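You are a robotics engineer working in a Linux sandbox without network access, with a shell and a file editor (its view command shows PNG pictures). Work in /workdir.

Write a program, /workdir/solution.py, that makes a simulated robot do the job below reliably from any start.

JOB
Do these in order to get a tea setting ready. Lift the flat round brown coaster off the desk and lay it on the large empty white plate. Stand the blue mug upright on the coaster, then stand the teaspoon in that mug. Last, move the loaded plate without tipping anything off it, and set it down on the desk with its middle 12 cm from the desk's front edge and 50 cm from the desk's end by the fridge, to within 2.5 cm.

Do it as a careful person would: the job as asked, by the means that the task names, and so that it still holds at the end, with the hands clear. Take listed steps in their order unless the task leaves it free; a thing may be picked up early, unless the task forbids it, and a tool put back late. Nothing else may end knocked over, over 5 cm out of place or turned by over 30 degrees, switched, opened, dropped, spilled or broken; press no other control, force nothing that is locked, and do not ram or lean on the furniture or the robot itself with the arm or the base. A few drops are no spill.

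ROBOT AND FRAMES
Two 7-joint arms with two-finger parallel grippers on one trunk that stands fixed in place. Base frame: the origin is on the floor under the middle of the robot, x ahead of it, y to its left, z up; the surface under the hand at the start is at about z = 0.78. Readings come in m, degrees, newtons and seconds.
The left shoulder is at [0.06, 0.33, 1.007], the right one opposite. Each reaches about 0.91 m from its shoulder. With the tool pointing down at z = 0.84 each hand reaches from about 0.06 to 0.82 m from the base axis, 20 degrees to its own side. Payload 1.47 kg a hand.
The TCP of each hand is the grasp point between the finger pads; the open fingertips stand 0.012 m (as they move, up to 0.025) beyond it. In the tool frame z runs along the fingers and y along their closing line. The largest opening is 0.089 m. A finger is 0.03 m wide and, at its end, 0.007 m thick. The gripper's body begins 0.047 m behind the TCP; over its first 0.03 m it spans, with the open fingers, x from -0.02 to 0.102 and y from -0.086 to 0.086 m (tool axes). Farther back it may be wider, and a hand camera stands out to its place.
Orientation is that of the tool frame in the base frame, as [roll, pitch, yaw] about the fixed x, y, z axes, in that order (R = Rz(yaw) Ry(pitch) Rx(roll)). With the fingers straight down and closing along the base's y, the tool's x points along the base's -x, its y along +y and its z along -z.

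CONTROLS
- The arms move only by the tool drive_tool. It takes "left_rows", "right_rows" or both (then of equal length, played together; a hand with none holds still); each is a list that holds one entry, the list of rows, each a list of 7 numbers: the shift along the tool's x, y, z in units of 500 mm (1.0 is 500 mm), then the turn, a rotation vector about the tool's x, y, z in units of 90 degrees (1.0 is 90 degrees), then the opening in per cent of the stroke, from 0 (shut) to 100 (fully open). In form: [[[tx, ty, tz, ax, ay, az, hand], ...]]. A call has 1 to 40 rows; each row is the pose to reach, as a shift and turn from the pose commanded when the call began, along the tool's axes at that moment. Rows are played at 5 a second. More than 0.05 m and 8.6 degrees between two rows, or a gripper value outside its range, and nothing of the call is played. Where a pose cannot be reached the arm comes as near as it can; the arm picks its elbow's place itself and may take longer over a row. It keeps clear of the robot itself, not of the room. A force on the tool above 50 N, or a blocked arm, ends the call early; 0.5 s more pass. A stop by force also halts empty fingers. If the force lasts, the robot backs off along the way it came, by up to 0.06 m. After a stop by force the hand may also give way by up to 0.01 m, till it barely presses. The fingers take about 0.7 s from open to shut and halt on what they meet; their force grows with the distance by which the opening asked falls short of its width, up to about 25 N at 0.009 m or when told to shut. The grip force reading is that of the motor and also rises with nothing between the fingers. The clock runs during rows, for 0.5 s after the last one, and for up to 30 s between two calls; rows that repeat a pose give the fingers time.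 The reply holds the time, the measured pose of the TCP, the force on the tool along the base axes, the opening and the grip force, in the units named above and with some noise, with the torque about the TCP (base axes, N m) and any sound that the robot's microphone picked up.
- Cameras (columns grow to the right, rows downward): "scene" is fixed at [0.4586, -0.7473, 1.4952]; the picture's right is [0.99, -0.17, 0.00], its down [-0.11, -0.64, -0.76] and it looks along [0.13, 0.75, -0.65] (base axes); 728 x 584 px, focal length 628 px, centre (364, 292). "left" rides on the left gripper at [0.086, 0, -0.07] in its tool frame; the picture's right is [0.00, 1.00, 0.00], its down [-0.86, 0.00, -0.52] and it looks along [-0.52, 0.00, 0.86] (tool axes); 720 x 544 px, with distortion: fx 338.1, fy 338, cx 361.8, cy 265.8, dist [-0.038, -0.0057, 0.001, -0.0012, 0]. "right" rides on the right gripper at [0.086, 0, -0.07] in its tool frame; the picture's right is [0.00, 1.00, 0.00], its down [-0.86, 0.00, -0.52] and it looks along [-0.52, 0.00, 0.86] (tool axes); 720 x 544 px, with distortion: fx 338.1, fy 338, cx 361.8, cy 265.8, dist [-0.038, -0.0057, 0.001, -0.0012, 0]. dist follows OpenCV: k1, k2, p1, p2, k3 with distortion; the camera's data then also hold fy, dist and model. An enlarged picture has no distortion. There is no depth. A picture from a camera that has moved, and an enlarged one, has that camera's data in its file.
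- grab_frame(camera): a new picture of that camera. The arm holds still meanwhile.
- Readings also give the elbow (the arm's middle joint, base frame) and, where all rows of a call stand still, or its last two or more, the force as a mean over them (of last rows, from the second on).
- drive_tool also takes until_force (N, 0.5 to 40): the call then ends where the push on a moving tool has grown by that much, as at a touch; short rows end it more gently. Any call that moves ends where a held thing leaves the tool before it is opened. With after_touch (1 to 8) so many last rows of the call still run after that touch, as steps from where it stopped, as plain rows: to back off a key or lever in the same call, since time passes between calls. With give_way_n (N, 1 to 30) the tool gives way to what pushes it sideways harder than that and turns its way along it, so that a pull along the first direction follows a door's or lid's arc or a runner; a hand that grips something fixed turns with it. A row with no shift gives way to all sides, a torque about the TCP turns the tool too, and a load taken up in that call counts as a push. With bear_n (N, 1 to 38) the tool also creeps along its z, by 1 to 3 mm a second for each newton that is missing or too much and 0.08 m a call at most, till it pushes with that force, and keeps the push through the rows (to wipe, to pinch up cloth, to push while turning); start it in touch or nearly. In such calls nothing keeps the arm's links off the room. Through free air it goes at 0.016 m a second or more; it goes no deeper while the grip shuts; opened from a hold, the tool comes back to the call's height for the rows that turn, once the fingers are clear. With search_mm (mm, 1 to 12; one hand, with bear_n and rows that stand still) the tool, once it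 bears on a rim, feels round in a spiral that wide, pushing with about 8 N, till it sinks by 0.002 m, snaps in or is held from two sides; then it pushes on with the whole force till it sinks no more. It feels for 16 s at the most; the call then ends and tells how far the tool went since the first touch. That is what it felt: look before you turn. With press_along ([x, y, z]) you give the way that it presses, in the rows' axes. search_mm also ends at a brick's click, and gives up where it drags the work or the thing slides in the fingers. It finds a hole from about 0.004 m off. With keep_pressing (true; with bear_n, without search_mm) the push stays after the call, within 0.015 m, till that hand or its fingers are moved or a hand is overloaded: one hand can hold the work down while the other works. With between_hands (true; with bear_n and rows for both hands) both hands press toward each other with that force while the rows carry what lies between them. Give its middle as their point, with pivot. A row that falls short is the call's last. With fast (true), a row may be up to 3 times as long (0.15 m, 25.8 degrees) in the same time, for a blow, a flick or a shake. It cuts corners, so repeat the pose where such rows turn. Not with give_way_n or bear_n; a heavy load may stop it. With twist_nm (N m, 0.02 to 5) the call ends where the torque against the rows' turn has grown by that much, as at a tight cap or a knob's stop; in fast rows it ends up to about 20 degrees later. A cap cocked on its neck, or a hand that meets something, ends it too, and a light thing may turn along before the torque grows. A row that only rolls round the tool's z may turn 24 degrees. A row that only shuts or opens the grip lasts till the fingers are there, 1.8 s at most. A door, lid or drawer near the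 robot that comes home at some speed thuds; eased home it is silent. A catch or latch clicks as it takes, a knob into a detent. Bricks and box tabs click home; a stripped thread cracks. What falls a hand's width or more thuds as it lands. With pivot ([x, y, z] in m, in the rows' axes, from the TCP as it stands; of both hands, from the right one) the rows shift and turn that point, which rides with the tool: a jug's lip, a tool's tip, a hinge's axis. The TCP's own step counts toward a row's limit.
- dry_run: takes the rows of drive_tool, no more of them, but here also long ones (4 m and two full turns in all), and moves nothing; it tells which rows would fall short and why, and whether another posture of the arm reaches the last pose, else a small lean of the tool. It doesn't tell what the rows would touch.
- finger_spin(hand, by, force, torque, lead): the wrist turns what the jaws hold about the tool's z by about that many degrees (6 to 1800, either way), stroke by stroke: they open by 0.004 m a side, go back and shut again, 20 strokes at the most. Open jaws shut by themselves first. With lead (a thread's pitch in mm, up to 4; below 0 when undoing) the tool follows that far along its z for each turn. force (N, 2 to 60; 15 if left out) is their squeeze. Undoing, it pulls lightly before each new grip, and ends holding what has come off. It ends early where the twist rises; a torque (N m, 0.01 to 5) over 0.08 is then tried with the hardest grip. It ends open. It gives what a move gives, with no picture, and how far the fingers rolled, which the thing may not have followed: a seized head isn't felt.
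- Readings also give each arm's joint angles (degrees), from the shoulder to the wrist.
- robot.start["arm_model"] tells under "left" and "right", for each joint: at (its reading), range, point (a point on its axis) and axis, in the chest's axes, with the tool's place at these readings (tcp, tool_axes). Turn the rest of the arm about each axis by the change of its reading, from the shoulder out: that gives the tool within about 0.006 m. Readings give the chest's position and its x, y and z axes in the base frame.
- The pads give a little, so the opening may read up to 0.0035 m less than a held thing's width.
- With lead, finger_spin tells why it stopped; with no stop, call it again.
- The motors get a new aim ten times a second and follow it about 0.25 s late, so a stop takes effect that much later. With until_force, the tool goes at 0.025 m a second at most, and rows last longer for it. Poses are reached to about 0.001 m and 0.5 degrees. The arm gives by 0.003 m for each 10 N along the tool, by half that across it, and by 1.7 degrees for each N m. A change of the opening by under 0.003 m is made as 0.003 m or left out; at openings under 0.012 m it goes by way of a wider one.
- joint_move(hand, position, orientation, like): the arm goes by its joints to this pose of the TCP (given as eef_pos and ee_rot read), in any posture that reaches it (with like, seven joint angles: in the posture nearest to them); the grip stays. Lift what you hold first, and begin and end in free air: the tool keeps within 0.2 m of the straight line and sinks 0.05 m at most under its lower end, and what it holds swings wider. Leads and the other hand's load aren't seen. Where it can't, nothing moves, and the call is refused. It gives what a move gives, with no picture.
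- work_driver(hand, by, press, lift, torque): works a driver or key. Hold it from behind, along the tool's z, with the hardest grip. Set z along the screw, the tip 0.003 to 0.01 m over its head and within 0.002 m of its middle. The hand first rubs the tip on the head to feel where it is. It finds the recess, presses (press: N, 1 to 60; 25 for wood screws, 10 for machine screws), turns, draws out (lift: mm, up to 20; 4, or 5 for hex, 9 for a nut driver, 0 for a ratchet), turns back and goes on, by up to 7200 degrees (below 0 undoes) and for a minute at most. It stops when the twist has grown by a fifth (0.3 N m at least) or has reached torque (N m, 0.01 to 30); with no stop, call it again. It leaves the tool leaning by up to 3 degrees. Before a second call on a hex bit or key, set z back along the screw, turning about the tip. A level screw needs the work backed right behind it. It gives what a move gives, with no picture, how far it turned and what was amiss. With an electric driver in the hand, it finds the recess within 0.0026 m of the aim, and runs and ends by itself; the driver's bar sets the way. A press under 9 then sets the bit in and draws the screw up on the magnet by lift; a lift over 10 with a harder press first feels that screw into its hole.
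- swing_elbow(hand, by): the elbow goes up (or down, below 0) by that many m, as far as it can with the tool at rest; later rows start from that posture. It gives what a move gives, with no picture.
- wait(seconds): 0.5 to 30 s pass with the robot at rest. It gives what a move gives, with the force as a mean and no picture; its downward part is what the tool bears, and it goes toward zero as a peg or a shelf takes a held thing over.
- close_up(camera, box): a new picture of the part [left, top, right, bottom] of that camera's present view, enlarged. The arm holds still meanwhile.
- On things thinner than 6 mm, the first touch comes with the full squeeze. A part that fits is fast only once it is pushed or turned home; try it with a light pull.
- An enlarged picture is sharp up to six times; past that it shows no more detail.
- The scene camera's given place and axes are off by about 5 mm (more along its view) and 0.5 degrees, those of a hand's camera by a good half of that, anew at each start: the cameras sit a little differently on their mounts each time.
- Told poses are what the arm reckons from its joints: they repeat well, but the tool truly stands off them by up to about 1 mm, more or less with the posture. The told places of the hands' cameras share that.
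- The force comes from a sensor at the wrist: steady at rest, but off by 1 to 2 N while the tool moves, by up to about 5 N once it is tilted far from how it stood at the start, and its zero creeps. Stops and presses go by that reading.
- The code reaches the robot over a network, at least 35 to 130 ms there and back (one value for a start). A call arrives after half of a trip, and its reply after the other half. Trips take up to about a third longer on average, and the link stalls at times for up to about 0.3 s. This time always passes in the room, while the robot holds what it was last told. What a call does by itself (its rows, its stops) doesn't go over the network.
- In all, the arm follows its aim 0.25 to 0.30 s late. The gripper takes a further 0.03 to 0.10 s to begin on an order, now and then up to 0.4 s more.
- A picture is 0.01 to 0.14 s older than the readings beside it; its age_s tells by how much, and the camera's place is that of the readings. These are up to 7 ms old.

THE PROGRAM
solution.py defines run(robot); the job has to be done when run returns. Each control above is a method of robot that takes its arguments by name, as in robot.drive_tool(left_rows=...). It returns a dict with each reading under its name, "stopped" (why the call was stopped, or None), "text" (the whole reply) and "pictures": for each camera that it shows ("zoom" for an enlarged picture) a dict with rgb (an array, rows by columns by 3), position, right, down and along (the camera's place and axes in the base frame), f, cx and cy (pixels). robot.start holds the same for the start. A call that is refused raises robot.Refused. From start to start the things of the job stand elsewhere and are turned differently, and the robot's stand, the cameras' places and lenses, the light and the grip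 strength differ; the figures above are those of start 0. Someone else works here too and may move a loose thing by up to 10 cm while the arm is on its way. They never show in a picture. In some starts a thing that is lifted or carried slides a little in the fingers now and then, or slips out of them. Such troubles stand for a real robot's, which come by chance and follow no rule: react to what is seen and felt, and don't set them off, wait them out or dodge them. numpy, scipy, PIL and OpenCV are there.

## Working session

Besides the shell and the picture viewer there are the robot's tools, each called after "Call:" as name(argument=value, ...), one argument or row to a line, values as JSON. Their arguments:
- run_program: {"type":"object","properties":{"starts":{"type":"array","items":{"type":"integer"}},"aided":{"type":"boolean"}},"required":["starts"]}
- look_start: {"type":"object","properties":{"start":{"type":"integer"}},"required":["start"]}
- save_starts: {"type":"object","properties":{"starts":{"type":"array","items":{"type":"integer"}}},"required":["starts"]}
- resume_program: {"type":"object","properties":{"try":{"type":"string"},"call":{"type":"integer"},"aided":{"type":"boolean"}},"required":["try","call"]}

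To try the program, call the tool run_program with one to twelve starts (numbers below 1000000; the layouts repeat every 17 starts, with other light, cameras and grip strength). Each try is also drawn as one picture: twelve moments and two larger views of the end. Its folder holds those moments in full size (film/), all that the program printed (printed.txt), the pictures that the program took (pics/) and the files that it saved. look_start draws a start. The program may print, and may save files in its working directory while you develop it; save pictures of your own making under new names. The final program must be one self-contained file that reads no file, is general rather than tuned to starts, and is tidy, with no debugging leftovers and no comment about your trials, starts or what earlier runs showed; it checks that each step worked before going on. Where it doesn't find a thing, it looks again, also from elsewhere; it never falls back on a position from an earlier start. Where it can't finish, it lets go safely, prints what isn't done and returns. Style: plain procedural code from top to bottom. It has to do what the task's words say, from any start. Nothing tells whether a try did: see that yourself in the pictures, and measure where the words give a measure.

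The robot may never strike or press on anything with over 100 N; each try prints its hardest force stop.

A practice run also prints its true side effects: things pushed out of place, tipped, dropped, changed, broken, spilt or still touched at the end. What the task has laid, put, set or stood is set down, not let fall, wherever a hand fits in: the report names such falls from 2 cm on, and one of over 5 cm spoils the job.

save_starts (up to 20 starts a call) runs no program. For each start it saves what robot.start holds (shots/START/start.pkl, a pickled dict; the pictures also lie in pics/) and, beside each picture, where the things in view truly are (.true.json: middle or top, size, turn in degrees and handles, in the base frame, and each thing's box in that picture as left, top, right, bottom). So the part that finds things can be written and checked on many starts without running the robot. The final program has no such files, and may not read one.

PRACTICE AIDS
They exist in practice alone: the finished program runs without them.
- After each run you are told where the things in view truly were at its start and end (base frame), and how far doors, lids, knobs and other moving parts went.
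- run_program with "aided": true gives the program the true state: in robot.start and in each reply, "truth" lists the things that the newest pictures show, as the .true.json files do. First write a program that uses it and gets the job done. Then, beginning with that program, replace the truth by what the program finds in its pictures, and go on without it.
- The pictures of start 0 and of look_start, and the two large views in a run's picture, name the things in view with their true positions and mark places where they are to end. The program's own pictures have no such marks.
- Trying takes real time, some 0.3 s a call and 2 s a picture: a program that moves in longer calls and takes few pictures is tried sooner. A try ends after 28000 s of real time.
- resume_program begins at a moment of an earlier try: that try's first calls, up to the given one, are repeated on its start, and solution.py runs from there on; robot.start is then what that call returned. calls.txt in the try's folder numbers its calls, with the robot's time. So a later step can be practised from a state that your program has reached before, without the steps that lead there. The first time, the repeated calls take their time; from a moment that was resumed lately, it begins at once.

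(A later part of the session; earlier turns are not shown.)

```bash
cd /workdir && sed -n 950,1381p solution.py
```

```text
MUG_OPENING, MUG_OVER_RIM = 0.036, 0.044


def mug_hand(top, yaw, tilt, side, short=0.0):
    """Tool pose that pinches the mug's wall at its left (side 1) or right, as deep as its round mouth allows."""
    sin, cos = np.sin(np.radians(tilt)), np.cos(np.radians(tilt))
    chord = 0.041
    sunk = min(0.032, (chord - FINGER_W * cos) / sin if chord * cos > FINGER_W else chord * sin)
    corner = top + side * 0.033 * heading(yaw + 90) + (sunk * sin - chord / 2 - short) * heading(yaw) - UP * sunk * cos
    R = tilted(yaw, tilt)
    return corner - R @ (-FINGER_W / 2, 0, tip_length(0.01)), R


def choose_mug_hold(top, handle, target, hands=HANDS):
    """The hand, bearing, tilt, side and shortfall that reach both the mug and the target and keep off the handle."""
    def cost(choice):
        hand, yaw, tilt, side, short = choice
        there = bearing(target - shoulder(hand))
        return (strain({hand: mug_hand(top + UP * 0.02, yaw, tilt, side, short)})
                + strain({hand: mug_hand(at(target, MUG_H + CARRY), there, tilt, side)})
                + max(0, 75 - abs(wrap(yaw + side * 90 - handle))) / 8 + tilt / 80 + short * 40
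                + abs(wrap(yaw - bearing(top - shoulder(hand)))) / 100 + apart(top, shoulder(hand)))

    return min(((hand, bearing(top - shoulder(hand)) + off, tilt, side, short) for hand in hands
                for off in (-30, -15, 0, 15, 30) for tilt in (20, 35, 50, 60) for side in (1, -1)
                for short in (0.0, 0.009)), key=cost)


def choose_mug_turn(hand, foot, handle, target):
    """The turn on the way that leaves the handle pointing ahead or back, clear of where the plate will be held."""
    R = S["aim"][hand][1]
    straight = wrap(bearing(target - shoulder(hand)) - bearing(R[:, 1]) - 90)

    def cost(angle):
        turned = turn(UP, angle) @ R
        return (strain({hand: (at(target, CARRY) - turned @ foot, turned)}) + abs(angle - straight) / 100
                + 3 * max(0, abs(heading(handle + angle)[1]) - 0.6))

    return min(straight + np.arange(-45, 46, 5), key=cost)


def take_mug(hand, top, handle, target):
    """Pinch the mug's wall and lift it.

    Gives its foot in the tool frame, the opening of the pinch and the handle's bearing, or None.
    """
    base = top[2] - S["desk"] - MUG_H
    _, yaw, tilt, side, short = choose_mug_hold(top, handle, target, [hand])
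    p, R = mug_hand(top, yaw, max(tilt, 45), 0)
    if travel({hand: (p - 0.11 * heading(yaw) + UP * 0.1, R)}, MUG_OPENING):
        return None
    for height, tolerance in ((0.05, 0.025), (0.033, 0.012), (0.0, 0.006)):
        pics = look(hand)
        seen = spot("mug", pics, top, base=base)
        if seen is None or apart(seen["at"], top) > tolerance:
            return None
        top = seen["at"]
        if height == 0.05:
            handle = handle_bearing(top, pics + S["views"])
            _, yaw, tilt, side, short = choose_mug_hold(top, handle, target, [hand])
        p, R = mug_hand(top, yaw, tilt, side, short)
        empty = weight([hand])
        if height == 0.05:
            move({hand: (p + UP * height, R)}, speed=0.12, rest=1)
        else:
            creep({hand: (p + UP * height, R)}, 3)
        if gap(pose(hand), (p + UP * height, R))[0] > 0.006:
            return None
    seen = spot("mug", look(hand, other(hand)), top, base=base)
    if seen is None or apart(seen["at"], top) > 0.012:
        return None
    grip([hand], 0)
    width = reading(hand, "opening")
    trouble = shift([hand], UP * (CARRY - base) - 0.008 * heading(yaw), speed=0.04, rest=3)
    if trouble or not holds(hand) or weight([hand]) - empty < 1.2:
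        return None
    return R.T @ (top - UP * MUG_H - short * heading(yaw) - p), width, handle


def carry_mug(hand, foot, width, handle, target):
    """Carry the lifted mug low up to the plate, and on to over the coaster unless it has slid in the fingers."""
    R = turn(UP, choose_mug_turn(hand, foot, handle, target)) @ S["aim"][hand][1]
    back = at(pose(hand)[0] + pose(hand)[1] @ foot, 0) - at(target, 0)
    place = target + min(np.linalg.norm(back), PLATE_R + MUG_R + 0.03) * unit(back)
    watched = spot("plate", look(other(hand)), target, 0.12)
    for _ in range(4):
        if abs(reading(hand, "opening") - width) > 0.0025:
            return
        if move({hand: (at(place, MUG_OVER_RIM) - R @ foot, R)}, speed=0.12, spin=25, rest=1):
            return
        held = spot("mug", look(hand), place, 0.03, base=MUG_OVER_RIM)
        if held and apart(held["at"], place) > 0.008:
            foot = R.T @ (held["at"] - UP * MUG_H - pose(hand)[0])
        moved = drift("plate", other(hand), watched)
        place = target + moved if moved is not None and np.linalg.norm(moved) > 0.008 else target
        if apart(pose(hand)[0] + R @ foot, place) < 0.004:
            return


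def let_go(hand, opening):
    """Lower what the hand may still hold until it rests, and open."""
    if holds(hand):
        feel_down([hand], min(0.15, S["aim"][hand][0][2] - at((0, 0), 0.022)[2]), 3.5)
    grip([hand], opening)


def find_standing_mug(plate):
    """The middle of the mug's mouth, on the desk or on the plate."""
    top = search("mug")["at"]
    if apart(top, plate) < PLATE_R:
        top = (spot("mug", S["views"], top, 0.04, base=MUG_BASE) or {"at": top + UP * MUG_BASE})["at"]
    return top


def inspect_setting():
    """Seen from above: the plate's middle, the mug's mouth, and whether the teaspoon is in it."""
    for _ in range(2):
        plate = search("plate")["at"]
        pics = S["from above"] = look_down(plate)
        below, mouth = spot("plate", pics, plate), spot("mug", pics, plate, base=MUG_BASE)
        if below and mouth:
            return below["at"], mouth["at"], streak_in_mug(pics[0], mouth["at"]) > 0.135
        survey()
    raise GiveUp("the mug is not to be seen on the plate")


def stand_mug():
    off_middle = np.zeros(3)
    for _ in range(ATTEMPTS):
        plate = search("plate")["at"]
        top = find_standing_mug(plate)
        if apart(top, plate) < 0.05:
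            below, mouth, _ = inspect_setting()
            if apart(mouth, below + off_middle) < 0.014:
                return
        elif apart(top, plate) > PLATE_R:
            coaster = spot("coaster", S["views"], plate, 0.035, base=PLATE_FLOOR)
            off_middle = coaster["at"] - plate if coaster else off_middle
        target = plate + off_middle
        handle = handle_bearing(top, S["views"])
        hand = choose_mug_hold(top, handle, target)[0]
        park([other(hand)])
        taken = take_mug(hand, top, handle, target)
        if taken:
            carry_mug(hand, *taken, target)
            S["last"]["mug"] = S["aim"][hand][0]
        let_go(hand, MUG_OPENING)
        survey()
    raise GiveUp("the mug would not go onto the coaster")


# ---------------------------------------------------------------- the teaspoon

SPOON_OPENING, SPOON_GRIP, SPOON_TILT = 0.02, 0.045, 75.0
BOWL_TIP = np.array([SPOON_GRIP - SPOON_L, 0, tip_length(0.005) - 0.009])


def spoon_hand(spoon, height):
    """Tool pose with the fingertips that high over the desk on both sides of the handle, the camera over its end."""
    place = spoon["at"] - (SPOON_L / 2 - SPOON_GRIP) * heading(spoon["yaw"])
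    return at(place, height + tip_length(SPOON_OPENING)), tilted(spoon["yaw"] + 180, 0)


def bowl_hand(x, y, height, yaw, tilt):
    """Tool pose with the held teaspoon's tip that high: level it lies across (x, y), upright it points at it."""
    R = tilted(yaw, tilt)
    return at((x, y), height) - SPOON_L / 2 * (1 - tilt / SPOON_TILT) * heading(yaw) - R @ BOWL_TIP, R


def take_spoon(hand, spoon):
    """Pinch the teaspoon by its handle and lift it, and tell whether it is held."""
    if travel({hand: spoon_hand(spoon, HOVER)}, 0.06):
        return False
    for height, tolerance, opening in ((0.05, 0.025, 0.06), (0.012, 0.01, 0.045)):
        seen = spot("teaspoon", look(hand), spoon["at"], 0.035, yaws=spoon["yaw"] + np.r_[-12:12.1:2, 174:187:4])
        if seen is None or apart(seen["at"], spoon["at"]) > tolerance or abs(wrap(seen["yaw"] - spoon["yaw"])) > 90:
            return False
        spoon = seen
        if creep({hand: spoon_hand(spoon, height)}, opening=opening):
            return False
    grip([hand], SPOON_OPENING)
    if not feel_down([hand], 0.02, 2.0) or pose(hand)[0][2] > spoon_hand(spoon, 0.005)[0][2]:
        return False
    grip([hand], 0)
    return not shift([hand], UP * 0.03, speed=0.04, rest=1) and holds(hand)


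def choose_spoon_way(hand, top):
    """Stations (x, y, height, yaw, tilt) to a free place, round and upright there, and on to above the mug."""
    p, R = S["aim"][hand]
    unwound = bearing(p - shoulder(hand)) + side_of(hand) * reading(hand, "joint angles")[6]
    facing = unwound + wrap(bearing(R[:, 0]) - unwound)
    here = p + R @ BOWL_TIP + SPOON_L / 2 * heading(facing)
    straight, high = bearing(top - shoulder(hand)), MUG_BASE + MUG_H + 0.025
    yaw = min(straight - side_of(hand) * np.arange(30, 71, 5),
              key=lambda a: strain({hand: bowl_hand(*top[:2], 0.03, a, SPOON_TILT)}) + abs(abs(a - straight) - 50) / 60)
    posts = [(top, PLATE_R + 0.01, PLATE_H + 0.02), (top, HANDLE_R + 0.01, high)]
    ring = np.array([r * heading(a) + UP * h for a in range(0, 360, 20) for r, h in ((0.085, 0.025), (0.14, 0.09))])

    def cost(place):
        poses = [{hand: bowl_hand(*place[:2], CARRY, yaw, tilt)} for tilt in (0, 40, SPOON_TILT)]
        swept = np.vstack([place + ring, [at(here + s * (place - here), 0.025) for s in np.linspace(0, 1, 10)]])
        return (sum(strain(p) + crowding(skin(p, 0.005), posts) for p in poses) + crowding(swept, posts)
                + 20 * max(0, 0.16 - (place - S["corner"]) @ S["inward"]) + apart(place, here) + 2 * apart(place, top))

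    place = min(grid((0.42, 0.7, -0.5, 0.4), 0.03, 0).reshape(-1, 3), key=cost)
    beside, aim = top + 0.12 * unit(place - at(top, 0)), top - 0.004 * heading(yaw)
    return np.array([(*here[:2], CARRY, facing, 0), (*place[:2], CARRY, facing, 0), (*place[:2], CARRY, yaw, 0),
                     (*place[:2], CARRY, yaw, SPOON_TILT), (*beside[:2], high, yaw, SPOON_TILT),
                     (*aim[:2], high, yaw, SPOON_TILT)])


def go_between(hand, a, b):
    return glide(lambda s: {hand: bowl_hand(*(a + s * (b - a)))}, speed=0.12, spin=30)


def insert_spoon(hand, top):
    """Turn the lifted teaspoon upright low over the desk and stand it in the mug, or else lay it down again."""
    way = choose_spoon_way(hand, top)
    watched, reached = spot("mug", look(other(hand)), top, base=MUG_BASE), 0
    while reached < len(way) - 1 and not go_between(hand, way[reached], way[reached + 1]):
        reached += 1
    if reached == len(way) - 1 and holds(hand):
        moved, yaw = drift("mug", other(hand), watched, base=MUG_BASE), way[-1][3]
        if not watched or (moved is not None and np.linalg.norm(moved) < 0.008):
            floor = bowl_hand(*(top - 0.014 * heading(yaw))[:2], MUG_BASE - 0.01, yaw, SPOON_TILT)
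            touched = creep({hand: floor}, 2.5)
            if touched and holds(hand) and pose(hand)[0][2] < floor[0][2] + 0.045:
                shift([hand], UP * 0.002, opening=0.025, rest=2)
                shift([hand], UP * 0.02 - 0.07 * floor[1][:, 2], speed=0.06)
                return
    S["last"]["teaspoon"] = S["aim"][hand][0]
    if holds(hand):
        move({hand: bowl_hand(*way[reached])}, speed=0.05)
        while reached > 2 and not go_between(hand, way[reached], way[reached - 1]):
            reached -= 1


def choose_spoon_shift(spoon, held, plate):
    """A short way for the point held, never nearer to the plate, to where the usual hold fits the teaspoon."""
    room = np.array([r * heading(a) for a in range(0, 360, 20) for r in (0.04, 0.08, 0.12)])
    keep_off = [(plate, min(apart(held, plate), 0.15), MUG_H)]

    def cost(way):
        there = at(spoon["at"] + way, 0.004)
        swept = at(held, 0.004) + np.outer(np.linspace(0.1, 1, 10), way)
        return (crowding(there + room, [(plate, PLATE_R + 0.04, MUG_H)]) + np.sum(~on_desk(there + room, -0.02))
                + 5 * crowding(swept, keep_off) + 10 * np.linalg.norm(way)
                + strain({nearer_hand(there): spoon_hand(dict(spoon, at=there), HOVER)}))

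    return min((far * heading(a) for far in (0.08, 0.12, 0.16, 0.2) for a in range(0, 360, 15)), key=cost)


def lift_spoon_off(spoon, plate, posts):
    """Pinch a teaspoon that lies across the plate's rim and lay it on the open desk; False if no pinch held."""
    hand = nearer_hand(spoon["at"])

    def pinch(along, camera_side, height):
        place = spoon["at"] + along * heading(spoon["yaw"])
        return {hand: (at(place, height + tip_length(0.03)), tilted(spoon["yaw"] + camera_side, 0))}

    def hindrance(choice):
        return crowding(skin(pinch(*choice, PLATE_H / 2), 0.02), posts) + strain(pinch(*choice, HOVER))

    def cost(choice):
        out = apart(pinch(*choice, 0)[hand][0], plate)
        below_rim = choice[0] > -0.025 and PLATE_R - 0.005 < out < PLATE_R + 0.03
        return hindrance(choice) + 3 * below_rim - 50 * min(out, 0.15)

    choice = min(((along, side) for along in np.arange(-0.056, 0.013, 0.004) for side in (0, 180)), key=cost)
    if hindrance(choice) > 1.5:
        return False
    held = pinch(*choice, 0)[hand][0]
    way, off_rim = choose_spoon_shift(spoon, held, plate), 0.02 * heading(bearing(held - plate))
    park([other(hand)])
    if travel(pinch(*choice, HOVER), 0.03) or creep(pinch(*choice, 0.04)) or not feel_down([hand], 0.045, 2.0):
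        return False
    grip([hand], 0)
    if not holds(hand):
        return False
    if not creep(shifted({hand: S["aim"][hand]}, 0.022 * UP + off_rim)):
        shift([hand], way - off_rim, speed=0.05)
    S["last"]["teaspoon"] = S["aim"][hand][0]
    let_go(hand, 0.025)
    return True


def clear_spoon(spoon, plate, posts):
    """Bring a teaspoon that the usual hold does not fit or reach out onto the open desk."""
    lead = 0.05 * heading(spoon["yaw"])
    across_rim = abs((spoon["at"] - plate) @ heading(spoon["yaw"] + 90)) < PLATE_R - 0.02
    if across_rim and lift_spoon_off(spoon, plate, posts):
        return
    if apart(spoon["at"] - lead, plate) > apart(spoon["at"] + lead, plate) + 0.03:
        lead = -lead
    way = choose_spoon_shift(spoon, spoon["at"] + lead, plate)
    rim = [(plate, PLATE_R, PLATE_H)] if apart(spoon["at"] + lead, plate) > PLATE_R else []
    slide("teaspoon", spoon["at"], lead, way, posts + rim)


def find_fallen_spoon(plate, before):
    """The teaspoon on or against the plate, by comparing the views from above now and before; else None."""
    moved = at(plate, 0) - at(before["plate"], 0)
    if np.linalg.norm(moved) > 0.003:
        before = dict(before, position=before["position"] + moved)
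    spoon = spot("fallen teaspoon", S["from above"], plate, 0.2, base=0.008, before=before)
    if spoon is None:
        return None
    nearest = min(apart(spoon["at"] + s * SPOON_L * heading(spoon["yaw"]), plate) for s in np.linspace(-0.5, 0.5, 9))
    return spoon if nearest < PLATE_R + 0.02 else None


def stand_spoon():
    before, misses = None, 0
    for _ in range(2 * ATTEMPTS):
        plate, top, filled = inspect_setting()
        if filled:
            return
        fallen = before and find_fallen_spoon(plate, before)
        if not fallen:
            before = dict(S["from above"][0], plate=plate)
        spoon, mug = fallen or search("teaspoon"), mug_posts(top)
        hand = nearer_hand(spoon["at"])
        cramped = crowding(skin({hand: spoon_hand(spoon, 0)}, 0.045), mug + [(plate, PLATE_R, PLATE_H)])
        if fallen or cramped + strain({hand: spoon_hand(spoon, HOVER)}) + 1.5 * misses > TOO_AWKWARD:
            clear_spoon(spoon, plate, mug)
            misses = 0
        else:
            park([other(hand)])
            if take_spoon(hand, spoon):
                insert_spoon(hand, top)
            else:
                misses += 1
            let_go(hand, 0.025)
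        survey()
    raise GiveUp("the teaspoon would not go into the mug")


# ---------------------------------------------------------------- the loaded plate

PLATE_LEAN, PLATE_OPENING, PLATE_GRIP_R, PLATE_LIFT = 55.0, 0.027, 0.085, 0.02


def choose_plate_hold(plate, top):
    """The hold that reaches the plate's rim with the fingers clear of the mug's handle; the mug is no clutter here."""
    S["clutter"] *= np.linalg.norm(grid(WORK_AREA, 0.01, 0) - at(plate, 0), axis=-1) > PLATE_R
    handle = mug_posts(top)[1:]

    def cost(hold):
        outer, inner = pair(hold), pair(hold, radius=PLATE_GRIP_R)
        points = np.vstack([skin(outer, PLATE_OPENING), skin(inner, PLATE_OPENING)])
        return strain(outer) + crowding(points, handle) / 3 + hold["splay"] / 20 + abs(hold["yaw"]) / 80

    choices = (new_hold("plate", plate, PLATE_R + 0.016, PLATE_LEAN, PLATE_OPENING, height=0.006, yaw=yaw, splay=splay,
                        load=top - plate) for yaw in range(-40, 41, 5) for splay in range(0, 31, 5))
    return best_hold(choices, cost)


def carry_plate(hold):
    """Slide the lowered hands onto the rim, pinch it, and carry the plate just over the desk to its goal."""
    steer(hold, {"height": 0.001}, speed=0.02, rest=2)
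    empty = weight(HANDS)
    if steer(hold, {"radius": PLATE_GRIP_R}, speed=0.02, until_force=15):
        return
    for opening in (0.018, 0.009):
        steer(hold, {"opening": opening}, opening=opening, speed=0.02)
    grip(HANDS, 0)
    if not all(map(holds, HANDS)) or steer(hold, {"height": PLATE_LIFT}, speed=0.025, rest=3):
        return
    if not all(map(holds, HANDS)) or weight(HANDS) - empty < 2.5:
        return
    taken = dict(hold)
    if steer(hold, {"place": S["goal"], "yaw": 0.0}, speed=0.08, spin=15, rest=2) == "fell short":
        steer(hold, {key: (taken[key] + hold[key]) / 2 for key in ("place", "yaw")}, speed=0.08, spin=15, rest=2)


def set_plate_down(hold):
    if hold["height"] > 0.002:
        steer(hold, {"height": 0.001}, speed=0.018, until_force=10, rest=1)
    for opening in (0.009, 0.018, PLATE_OPENING):
        steer(hold, {"opening": opening}, opening=opening, speed=0.02)
    steer(hold, {"radius": PLATE_R + 0.02}, speed=0.03)


def move_plate():
    for _ in range(ATTEMPTS):
        plate, top, _ = inspect_setting()
        if apart(plate, S["goal"]) < 0.012:
            return
        hold = choose_plate_hold(plate, top)
        if settle_pair(hold):
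            carry_plate(hold)
            set_plate_down(hold)
            S["last"].update(plate=hold["place"], mug=hold["place"])
        survey()
    raise GiveUp("the plate would not go to its place")


# ---------------------------------------------------------------- the job

def check_setting():
    plate, top, filled = inspect_setting()
    if apart(top, plate) > 0.035 or not filled:
        raise GiveUp("the mug or the teaspoon has shifted on the way")


def run(robot):
    S.clear()
    S.update({"robot": robot, "readings": robot.start, "desk": DESK_HEIGHT, "desk colour": {}, "last": {}})
    S["aim"] = {hand: pose(hand) for hand in HANDS}
    S["opening"] = {hand: STROKE for hand in HANDS}
    load_arms(robot.start)
    for camera, pic in robot.start["pictures"].items():
        develop(pic, camera)
    to_do = {"coaster on the plate": lay_coaster, "mug on the coaster": stand_mug, "teaspoon in the mug": stand_spoon,
             "plate at its place": move_plate, "setting whole at the end": check_setting}
    try:
        measure_desk()
        survey()
        for step in list(to_do):
            to_do[step]()
            del to_do[step]
        print("The tea setting is ready.")
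    except (GiveUp, robot.Refused) as reason:
        for hand in filter(holds, HANDS):
            let_go(hand, MUG_OPENING)
        print("Not done: %s (%s)." % (", ".join(to_do), reason))
    try:
        park(HANDS)
    except GiveUp as reason:
        print("Not done: hands away from the desk (%s)." % reason)
```

Call:
run_program(
  starts=[3000,3001,3002,3003,3004,3005,3006,3007,3008,3009,3010,3011],
  aided=false,
)

```text
start 3000: the program ran to its end; ended at 239 s after 157 calls; force stops 0; side effects: none; picture: runs/036_start3000/film.png
truly, at the start (base frame, m): coaster middle [0.463, 0.182, 0.783], turned -155.0 degrees; side plate middle [0.622, -0.034, 0.79], turned -95.0 degrees; mug middle [0.929, 0.256, 0.827], turned -152.0 degrees; teaspoon middle [0.437, -0.323, 0.787], turned -170.0 degrees; desk top fridge end top [0.69, 0.21, 0.78], turned -90.0 degrees; green rag middle [0.453, 0.509, 0.787], its own corners [[0.347, 0.581, 0.783], [0.349, 0.566, 0.79], [0.526, 0.6, 0.79], [0.525, 0.603, 0.783]], 53% lying open
truly, at the end (base frame, m): coaster middle [0.459, 0.121, 0.789], turned -155.0 degrees; side plate middle [0.458, 0.124, 0.79], turned -95.0 degrees; mug middle [0.445, 0.114, 0.84], turned 176.0 degrees; teaspoon middle [0.467, 0.134, 0.863], turned -107.0 degrees; desk top fridge end top [0.69, 0.21, 0.78], turned -90.0 degrees; green rag middle [0.453, 0.509, 0.787], its own corners [[0.347, 0.581, 0.783], [0.349, 0.566, 0.79], [0.526, 0.6, 0.79], [0.525, 0.603, 0.783]], 53% lying open; lid middle [0.73, -0.55, 0.978], turned -82.0 degrees; plum drink bottle middle [0.73, -0.55, 0.881], turned -82.0 degrees
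truly, parts that move: chair seat turns from 0 (shut) to 360 (open) degrees: 0 at the start, 0 to 0 on the way, 0 at the end
The tea setting is ready.

start 3001: the program ran to its end; ended at 236 s after 159 calls; force stops 0; side effects: none; picture: runs/036_start3001/film.png
truly, at the start (base frame, m): coaster middle [0.635, 0.304, 0.783], turned -149.0 degrees; side plate middle [0.536, -0.048, 0.79], turned 1.0 degrees; mug middle [0.744, 0.145, 0.827], turned 88.0 degrees; teaspoon middle [0.398, -0.308, 0.787], turned -127.0 degrees; desk top fridge end top [0.69, 0.21, 0.78], turned -90.0 degrees; green rag middle [0.453, 0.509, 0.787], its own corners [[0.347, 0.581, 0.783], [0.349, 0.566, 0.79], [0.526, 0.6, 0.79], [0.525, 0.603, 0.783]], 53% lying open; wide desk drawer middle [0.552, 0.224, 0.67], slid to 0.0 (shut 0.0, open 0.34)
truly, at the end (base frame, m): coaster middle [0.461, 0.119, 0.789], turned -149.0 degrees; side plate middle [0.462, 0.123, 0.79], turned 0.0 degrees; mug middle [0.474, 0.126, 0.84], turned 33.0 degrees; teaspoon middle [0.459, 0.136, 0.862], turned -101.0 degrees; desk top fridge end top [0.69, 0.21, 0.78], turned -90.0 degrees; green rag middle [0.453, 0.509, 0.787], its own corners [[0.347, 0.581, 0.783], [0.349, 0.566, 0.79], [0.526, 0.6, 0.79], [0.525, 0.603, 0.783]], 53% lying open; lid middle [0.73, -0.55, 0.978], turned -82.0 degrees; plum drink bottle middle [0.73, -0.55, 0.881], turned -82.0 degrees
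truly, parts that move: wide desk drawer slides from 0 (shut) to 340 (open) mm: 0 at the start, 0 to 0 on the way, 0 at the end; chair seat turns from 0 (shut) to 360 (open) degrees: 0 at the start, 0 to 0 on the way, 0 at the end
The tea setting is ready.

start 3002: the program ran to its end; ended at 274 s after 181 calls; force stops 0; side effects: none; picture: runs/036_start3002/film.png
truly, at the start (base frame, m): coaster middle [0.448, 0.234, 0.783], turned -124.0 degrees; side plate middle [0.519, -0.07, 0.79], turned -5.0 degrees; mug middle [0.829, 0.07, 0.827], turned -122.0 degrees; teaspoon middle [0.504, -0.436, 0.787], turned 25.0 degrees; desk top fridge end top [0.69, 0.21, 0.78], turned -90.0 degrees
truly, at the end (base frame, m): coaster middle [0.459, 0.115, 0.789], turned -122.0 degrees; side plate middle [0.458, 0.121, 0.79], turned -5.0 degrees; mug middle [0.453, 0.094, 0.84], turned -139.0 degrees; teaspoon middle [0.469, 0.127, 0.863], turned -103.0 degrees; desk top fridge end top [0.69, 0.21, 0.78], turned -90.0 degrees; green rag middle [0.453, 0.509, 0.787], its own corners [[0.347, 0.581, 0.783], [0.349, 0.566, 0.79], [0.526, 0.6, 0.79], [0.525, 0.603, 0.783]], 53% lying open; plum drink bottle middle [0.73, -0.55, 0.881], turned -82.0 degrees
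truly, parts that move: chair seat turns from 0 (shut) to 360 (open) degrees: 0 at the start, 0 to 0 on the way, 0 at the end; top desk drawer slides from 0 (shut) to 340 (open) mm: 0 at the start, 0 to 0 on the way, 0 at the end
The tea setting is ready.

start 3003: the program ran to its end; ended at 233 s after 158 calls; force stops 0; side effects: none; picture: runs/036_start3003/film.png
truly, at the start (base frame, m): coaster middle [0.44, 0.109, 0.783], turned 8.0 degrees; side plate middle [0.676, 0.11, 0.79], turned 95.0 degrees; mug middle [0.642, 0.345, 0.827], turned -128.0 degrees; teaspoon middle [0.548, -0.374, 0.787], turned -175.0 degrees; desk top fridge end top [0.69, 0.21, 0.78], turned -90.0 degrees; green rag middle [0.453, 0.509, 0.787], its own corners [[0.346, 0.581, 0.783], [0.349, 0.566, 0.79], [0.526, 0.6, 0.79], [0.525, 0.603, 0.783]], 53% lying open
truly, at the end (base frame, m): coaster middle [0.459, 0.118, 0.789], turned 8.0 degrees; side plate middle [0.462, 0.115, 0.79], turned 95.0 degrees; mug middle [0.44, 0.102, 0.84], turned -146.0 degrees; teaspoon middle [0.457, 0.132, 0.862], turned -95.0 degrees; desk top fridge end top [0.69, 0.21, 0.78], turned -90.0 degrees; green rag middle [0.453, 0.509, 0.787], its own corners [[0.346, 0.581, 0.783], [0.349, 0.566, 0.79], [0.526, 0.6, 0.79], [0.525, 0.603, 0.783]], 53% lying open; plum drink bottle middle [0.73, -0.55, 0.881], turned -82.0 degrees
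truly, parts that move: chair seat turns from 0 (shut) to 360 (open) degrees: 0 at the start, 0 to 0 on the way, 0 at the end; wide desk drawer slides from 0 (shut) to 340 (open) mm: 0 at the start, 0 to 0 on the way, 0 at the end; top desk drawer slides from 0 (shut) to 340 (open) mm: 0 at the start, 0 to 0 on the way, 0 at the end
The tea setting is ready.

start 3004: the program ran to its end; ended at 239 s after 156 calls; force stops 0; side effects: none; picture: runs/036_start3004/film.png
truly, at the start (base frame, m): coaster middle [0.431, 0.072, 0.783], turned -150.0 degrees; side plate middle [0.736, -0.041, 0.79], turned 82.0 degrees; mug middle [0.665, 0.273, 0.827], turned -1.0 degrees; teaspoon middle [0.414, -0.153, 0.787], turned -134.0 degrees; desk top fridge end top [0.69, 0.26, 0.78], turned -90.0 degrees
truly, at the end (base frame, m): coaster middle [0.459, 0.176, 0.789], turned -126.0 degrees; side plate middle [0.463, 0.175, 0.79], turned 107.0 degrees; mug middle [0.474, 0.177, 0.84], turned 2.0 degrees; teaspoon middle [0.454, 0.194, 0.862], turned -106.0 degrees; desk top fridge end top [0.69, 0.26, 0.78], turned -90.0 degrees; lid middle [0.73, -0.5, 0.978], turned -82.0 degrees; green rag middle [0.453, 0.559, 0.787], its own corners [[0.346, 0.631, 0.783], [0.349, 0.616, 0.79], [0.526, 0.65, 0.79], [0.525, 0.653, 0.783]], 53% lying open; plum drink bottle middle [0.73, -0.5, 0.881], turned -82.0 degrees
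truly, parts that move: chair seat turns from 0 (shut) to 360 (open) degrees: 0 at the start, 0 to 0 on the way, 0 at the end; wide desk drawer slides from 0 (shut) to 340 (open) mm: 0 at the start, 0 to 0 on the way, 0 at the end
The tea setting is ready.

start 3005: the program ran to its end; ended at 274 s after 181 calls; force stops 0; side effects: none; picture: runs/036_start3005/film.png
truly, at the start (base frame, m): coaster middle [0.423, 0.014, 0.783], turned -85.0 degrees; side plate middle [0.706, -0.049, 0.79], turned 10.0 degrees; mug middle [0.594, 0.198, 0.827], turned 5.0 degrees; teaspoon middle [0.487, -0.458, 0.787], turned 78.0 degrees; desk top fridge end top [0.69, 0.21, 0.78], turned -90.0 degrees
truly, at the end (base frame, m): coaster middle [0.464, 0.12, 0.789], turned -63.0 degrees; side plate middle [0.463, 0.122, 0.79], turned 30.0 degrees; mug middle [0.485, 0.128, 0.84], turned 8.0 degrees; teaspoon middle [0.466, 0.142, 0.861], turned -62.0 degrees; desk top fridge end top [0.69, 0.21, 0.78], turned -90.0 degrees; green rag middle [0.453, 0.509, 0.787], its own corners [[0.347, 0.581, 0.783], [0.349, 0.566, 0.79], [0.526, 0.6, 0.79], [0.525, 0.603, 0.783]], 53% lying open; lid middle [0.73, -0.55, 0.978], turned -82.0 degrees; plum drink bottle middle [0.73, -0.55, 0.881], turned -82.0 degrees
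truly, parts that move: top desk drawer slides from 0 (shut) to 340 (open) mm: 0 at the start, 0 to 0 on the way, 0 at the end; chair seat turns from 0 (shut) to 360 (open) degrees: 0 at the start, 0 to 0 on the way, 0 at the end; middle desk drawer slides from 0 (shut) to 340 (open) mm: 0 at the start, 0 to 0 on the way, 0 at the end
The tea setting is ready.

start 3006: the program ran to its end; ended at 255 s after 178 calls; force stops 0; side effects: none; picture: runs/036_start3006/film.png
truly, at the start (base frame, m): coaster middle [0.464, 0.228, 0.783], turned 28.0 degrees; side plate middle [0.571, -0.069, 0.79], turned 174.0 degrees; mug middle [0.929, 0.173, 0.827], turned -3.0 degrees; teaspoon middle [0.441, -0.305, 0.787], turned -108.0 degrees; desk top fridge end top [0.69, 0.21, 0.78], turned -90.0 degrees
truly, at the end (base frame, m): coaster middle [0.457, 0.111, 0.789], turned 28.0 degrees; side plate middle [0.458, 0.119, 0.79], turned 174.0 degrees; mug middle [0.471, 0.093, 0.84], turned -34.0 degrees; teaspoon middle [0.461, 0.12, 0.861], turned -108.0 degrees; desk top fridge end top [0.69, 0.21, 0.78], turned -90.0 degrees; green rag middle [0.453, 0.509, 0.787], its own corners [[0.347, 0.581, 0.783], [0.349, 0.566, 0.79], [0.526, 0.6, 0.79], [0.525, 0.603, 0.783]], 53% lying open; plum drink bottle middle [0.73, -0.55, 0.881], turned -82.0 degrees
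truly, parts that move: chair seat turns from 0 (shut) to 360 (open) degrees: 0 at the start, 0 to 0 on the way, 0 at the end
The tea setting is ready.

start 3007: the program ran to its end; ended at 422 s after 251 calls; force stops 0; side effects: none; picture: runs/036_start3007/film.png
truly, at the start (base frame, m): coaster middle [0.472, 0.152, 0.783], turned 148.0 degrees; side plate middle [0.549, -0.159, 0.79], turned -99.0 degrees; mug middle [0.828, -0.006, 0.827], turned 164.0 degrees; teaspoon middle [0.482, -0.327, 0.787], turned 18.0 degrees; desk top fridge end top [0.69, 0.21, 0.78], turned -90.0 degrees
truly, at the end (base frame, m): coaster middle [0.461, 0.113, 0.789], turned 148.0 degrees; side plate middle [0.461, 0.113, 0.79], turned -99.0 degrees; mug middle [0.447, 0.123, 0.84], turned 154.0 degrees; teaspoon middle [0.469, 0.135, 0.862], turned -104.0 degrees; desk top fridge end top [0.69, 0.21, 0.78], turned -90.0 degrees; green rag middle [0.453, 0.509, 0.787], its own corners [[0.347, 0.581, 0.783], [0.349, 0.566, 0.79], [0.526, 0.6, 0.79], [0.525, 0.603, 0.783]], 53% lying open; lid middle [0.73, -0.55, 0.978], turned -82.0 degrees; plum drink bottle middle [0.73, -0.55, 0.881], turned -82.0 degrees
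truly, parts that move: chair seat turns from 0 (shut) to 360 (open) degrees: 0 at the start, 0 to 0 on the way, 0 at the end; top desk drawer slides from 0 (shut) to 340 (open) mm: 0 at the start, 0 to 0 on the way, 0 at the end; middle desk drawer slides from 0 (shut) to 340 (open) mm: 0 at the start, 0 to 0 on the way, 0 at the end; wide desk drawer slides from 0 (shut) to 340 (open) mm: 0 at the start, 0 to 0 on the way, 0 at the end
The tea setting is ready.

start 3008: the program ran to its end; ended at 282 s after 181 calls; force stops 0; side effects: none; picture: runs/036_start3008/film.png
truly, at the start (base frame, m): coaster middle [0.427, 0.333, 0.783], turned -41.0 degrees; side plate middle [0.544, -0.013, 0.79], turned 99.0 degrees; mug middle [0.758, 0.024, 0.827], turned 15.0 degrees; teaspoon middle [0.591, -0.285, 0.787], turned 113.0 degrees; desk top fridge end top [0.69, 0.21, 0.78], turned -90.0 degrees
truly, at the end (base frame, m): coaster middle [0.46, 0.12, 0.789], turned -43.0 degrees; side plate middle [0.459, 0.12, 0.79], turned 99.0 degrees; mug middle [0.487, 0.121, 0.839], turned 7.0 degrees; teaspoon middle [0.474, 0.135, 0.86], turned -72.0 degrees; desk top fridge end top [0.69, 0.21, 0.78], turned -90.0 degrees; green rag middle [0.453, 0.509, 0.787], its own corners [[0.347, 0.581, 0.783], [0.349, 0.566, 0.79], [0.526, 0.6, 0.79], [0.525, 0.603, 0.783]], 53% lying open; plum drink bottle middle [0.73, -0.55, 0.881], turned -82.0 degrees
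truly, parts that move: chair seat turns from 0 (shut) to 360 (open) degrees: 0 at the start, 0 to 0 on the way, 0 at the end; top desk drawer slides from 0 (shut) to 340 (open) mm: 0 at the start, 0 to 0 on the way, 0 at the end
The tea setting is ready.

start 3009: the program ran to its end; ended at 225 s after 156 calls; force stops 0; side effects: none; picture: runs/036_start3009/film.png
truly, at the start (base frame, m): coaster middle [0.482, 0.204, 0.783], turned -38.0 degrees; side plate middle [0.594, -0.025, 0.79], turned 81.0 degrees; mug middle [0.917, 0.137, 0.827], turned -160.0 degrees; teaspoon middle [0.523, -0.289, 0.787], turned -159.0 degrees; desk top fridge end top [0.69, 0.21, 0.78], turned -90.0 degrees; green rag middle [0.453, 0.509, 0.787], its own corners [[0.347, 0.581, 0.783], [0.349, 0.566, 0.79], [0.526, 0.6, 0.79], [0.525, 0.603, 0.783]], 53% lying open
truly, at the end (base frame, m): coaster middle [0.456, 0.117, 0.789], turned -39.0 degrees; side plate middle [0.458, 0.118, 0.79], turned 80.0 degrees; mug middle [0.439, 0.115, 0.84], turned 175.0 degrees; teaspoon middle [0.464, 0.131, 0.861], turned -104.0 degrees; desk top fridge end top [0.69, 0.21, 0.78], turned -90.0 degrees; green rag middle [0.453, 0.509, 0.787], its own corners [[0.347, 0.581, 0.783], [0.349, 0.566, 0.79], [0.526, 0.6, 0.79], [0.525, 0.603, 0.783]], 53% lying open; lid middle [0.73, -0.55, 0.978], turned -82.0 degrees; plum drink bottle middle [0.73, -0.55, 0.881], turned -82.0 degrees
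truly, parts that move: chair seat turns from 0 (shut) to 360 (open) degrees: 0 at the start, 0 to 0 on the way, 0 at the end
The tea setting is ready.

start 3010: the program ran to its end; ended at 234 s after 158 calls; force stops 0; side effects: none; picture: runs/036_start3010/film.png
truly, at the start (base frame, m): coaster middle [0.547, 0.369, 0.783], turned -44.0 degrees; side plate middle [0.526, 0.059, 0.79], turned -170.0 degrees; mug middle [0.727, 0.079, 0.827], turned 144.0 degrees; teaspoon middle [0.489, -0.272, 0.787], turned -42.0 degrees; desk top fridge end top [0.69, 0.26, 0.78], turned -90.0 degrees
truly, at the end (base frame, m): coaster middle [0.465, 0.17, 0.789], turned -44.0 degrees; side plate middle [0.465, 0.17, 0.79], turned -170.0 degrees; mug middle [0.451, 0.178, 0.84], turned 149.0 degrees; teaspoon middle [0.466, 0.19, 0.863], turned -82.0 degrees; desk top fridge end top [0.69, 0.26, 0.78], turned -90.0 degrees; lid middle [0.73, -0.5, 0.978], turned -82.0 degrees; green rag middle [0.453, 0.559, 0.787], its own corners [[0.347, 0.631, 0.783], [0.349, 0.616, 0.79], [0.526, 0.65, 0.79], [0.525, 0.653, 0.783]], 53% lying open; plum drink bottle middle [0.73, -0.5, 0.881], turned -82.0 degrees
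truly, parts that move: wide desk drawer slides from 0 (shut) to 340 (open) mm: 0 at the start, 0 to 0 on the way, 0 at the end; chair seat turns from 0 (shut) to 360 (open) degrees: 0 at the start, 0 to 0 on the way, 0 at the end
The tea setting is ready.

start 3011: the program ran to its end; ended at 331 s after 222 calls; force stops 0; side effects: none; picture: runs/036_start3011/film.png
truly, at the start (base frame, m): coaster middle [0.464, 0.274, 0.783], turned 6.0 degrees; side plate middle [0.486, 0.008, 0.79], turned 82.0 degrees; mug middle [0.913, 0.317, 0.827], turned 19.0 degrees; teaspoon middle [0.547, -0.304, 0.787], turned 79.0 degrees; desk top fridge end top [0.69, 0.26, 0.78], turned -90.0 degrees; green rag middle [0.453, 0.559, 0.787], its own corners [[0.347, 0.631, 0.783], [0.349, 0.616, 0.79], [0.526, 0.65, 0.79], [0.525, 0.653, 0.783]], 53% lying open
truly, at the end (base frame, m): coaster middle [0.459, 0.169, 0.789], turned 7.0 degrees; side plate middle [0.461, 0.169, 0.79], turned 82.0 degrees; mug middle [0.473, 0.159, 0.84], turned -33.0 degrees; teaspoon middle [0.456, 0.189, 0.862], turned -95.0 degrees; desk top fridge end top [0.69, 0.26, 0.78], turned -90.0 degrees; lid middle [0.73, -0.5, 0.978], turned -82.0 degrees; green rag middle [0.453, 0.559, 0.787], its own corners [[0.347, 0.631, 0.783], [0.349, 0.616, 0.79], [0.526, 0.65, 0.79], [0.525, 0.653, 0.783]], 53% lying open; plum drink bottle middle [0.73, -0.5, 0.881], turned -82.0 degrees
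truly, parts that move: wide desk drawer slides from 0 (shut) to 340 (open) mm: 0 at the start, 0 to 0 on the way, 0 at the end; chair seat turns from 0 (shut) to 360 (open) degrees: 0 at the start, 0 to 0 on the way, 0 at the end; surface cleaner bottle trigger turns from 0 (shut) to 20 (open) degrees: -0 at the start, -0 to -0 on the way, -0 at the end
The tea setting is ready.
```

View /workdir/runs/036_start3007/film.png

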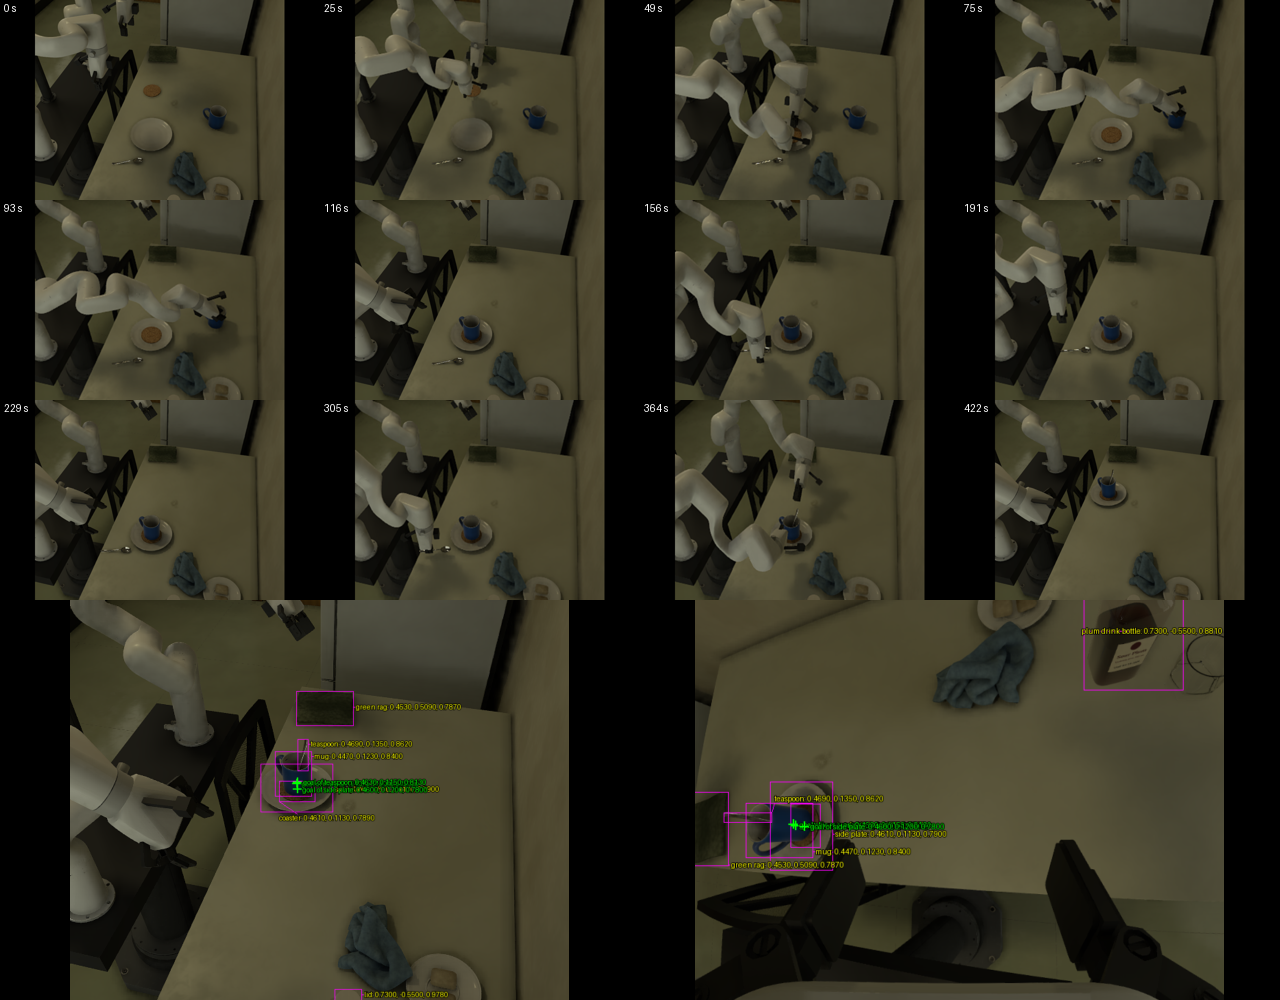

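View /workdir/runs/036_start3011/film.png

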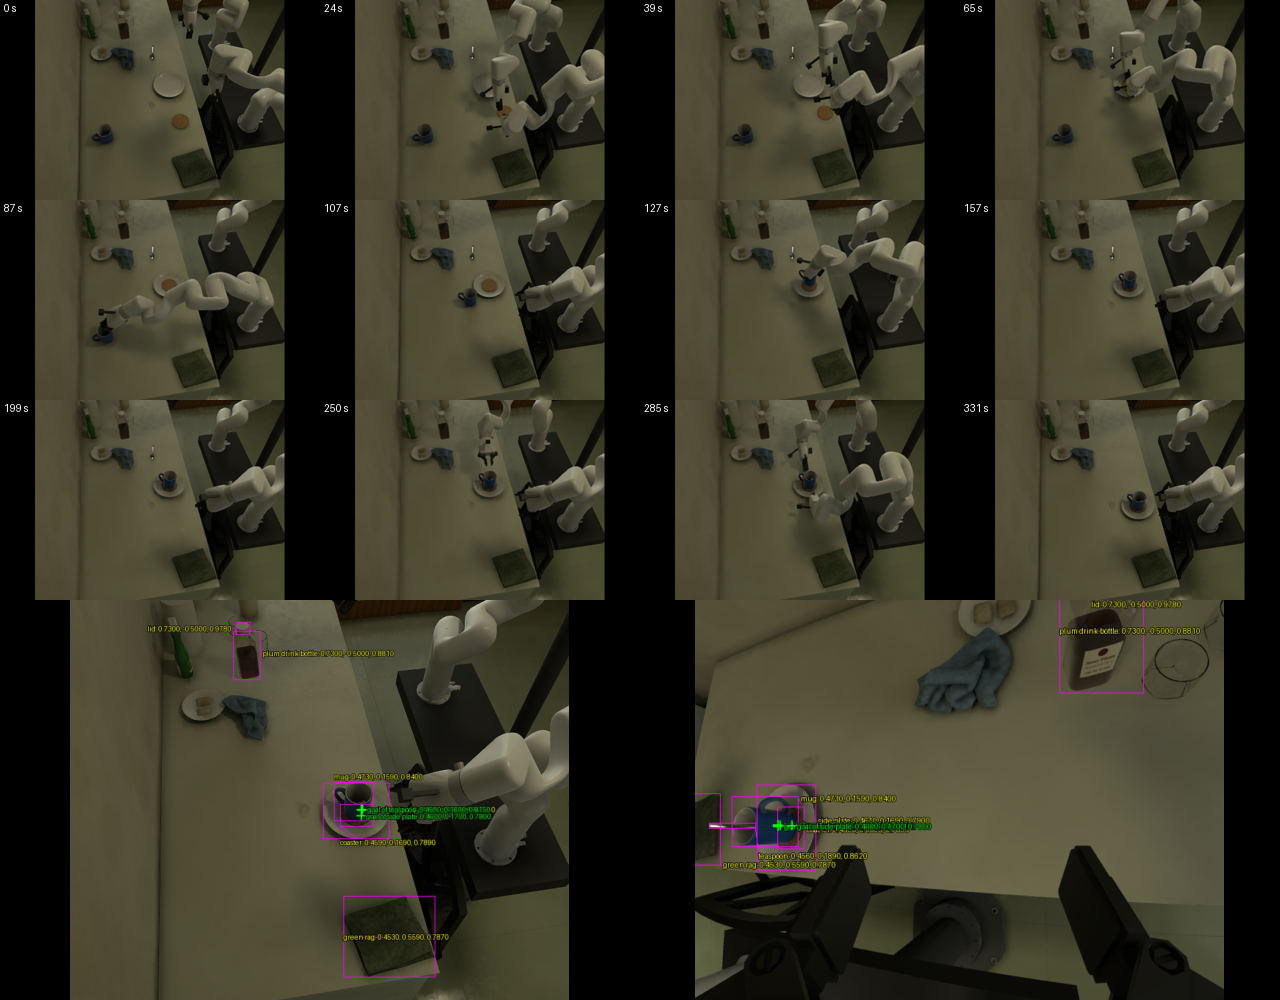

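```bash
cd /workdir && ls runs/036_start3007 && head -20 runs/036_start3007/calls.txt && cat runs/036_start3007/printed.txt | head; ls dev
```

```text
calls.txt
film
film.png
pics
printed.txt
solution.py
1 3.6 s joint_move
2 4.7 s drive_tool
3 4.8 s grab_frame
4 8.3 s joint_move
5 9.7 s joint_move
6 10.8 s drive_tool
7 10.9 s grab_frame
8 11.1 s grab_frame
9 11.3 s grab_frame
10 15.1 s joint_move
11 17.2 s joint_move
12 19.9 s drive_tool
13 20.0 s grab_frame
14 20.2 s grab_frame
15 25.2 s drive_tool
16 25.3 s grab_frame
17 25.5 s grab_frame
18 27.8 s drive_tool
19 29.7 s drive_tool
20 31.8 s drive_tool
The tea setting is ready.
base.py
data.py
e1.py
e10.py
e11.py
e2.py
e3.py
e4.py
e5.py
e6.py
e7.py
e8.py
e9.py
edlib.py
left0.png
left1.png
left2.png
lg.sh
m.png
mask0left.png
mask0right.png
mask0scene.png
mask1left.png
mask1right.png
mask1scene.png
mask2left.png
mask2right.png
mask2scene.png
mk.sh
mont.py
old
ov.py
p0_head.py
p1_see.py
p2_move.py
p3_job.py
p9_dbg.py
pic.py
right0.png
right1.png
right2.png
scene0.png
scene1.png
scene2.png
sum.py
t1.py
t10.py
t11.py
t12.py
t13.py
t14.py
t15.py
t16.py
t17.py
t18.py
t19.py
t2.py
t20.py
t21.py
t22.py
t23.py
t24.py
t25.py
t26.py
t27.py
t28.py
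t29.py
t3.py
t30.py
t31.py
t32.py
t33.py
t34.py
t35.py
t4.py
t5.py
t6.py
t7.py
t8.py
t9.py
x0.py
x1.py
x2.py
x3.py
x4.py
x4.sh
x5.py
```

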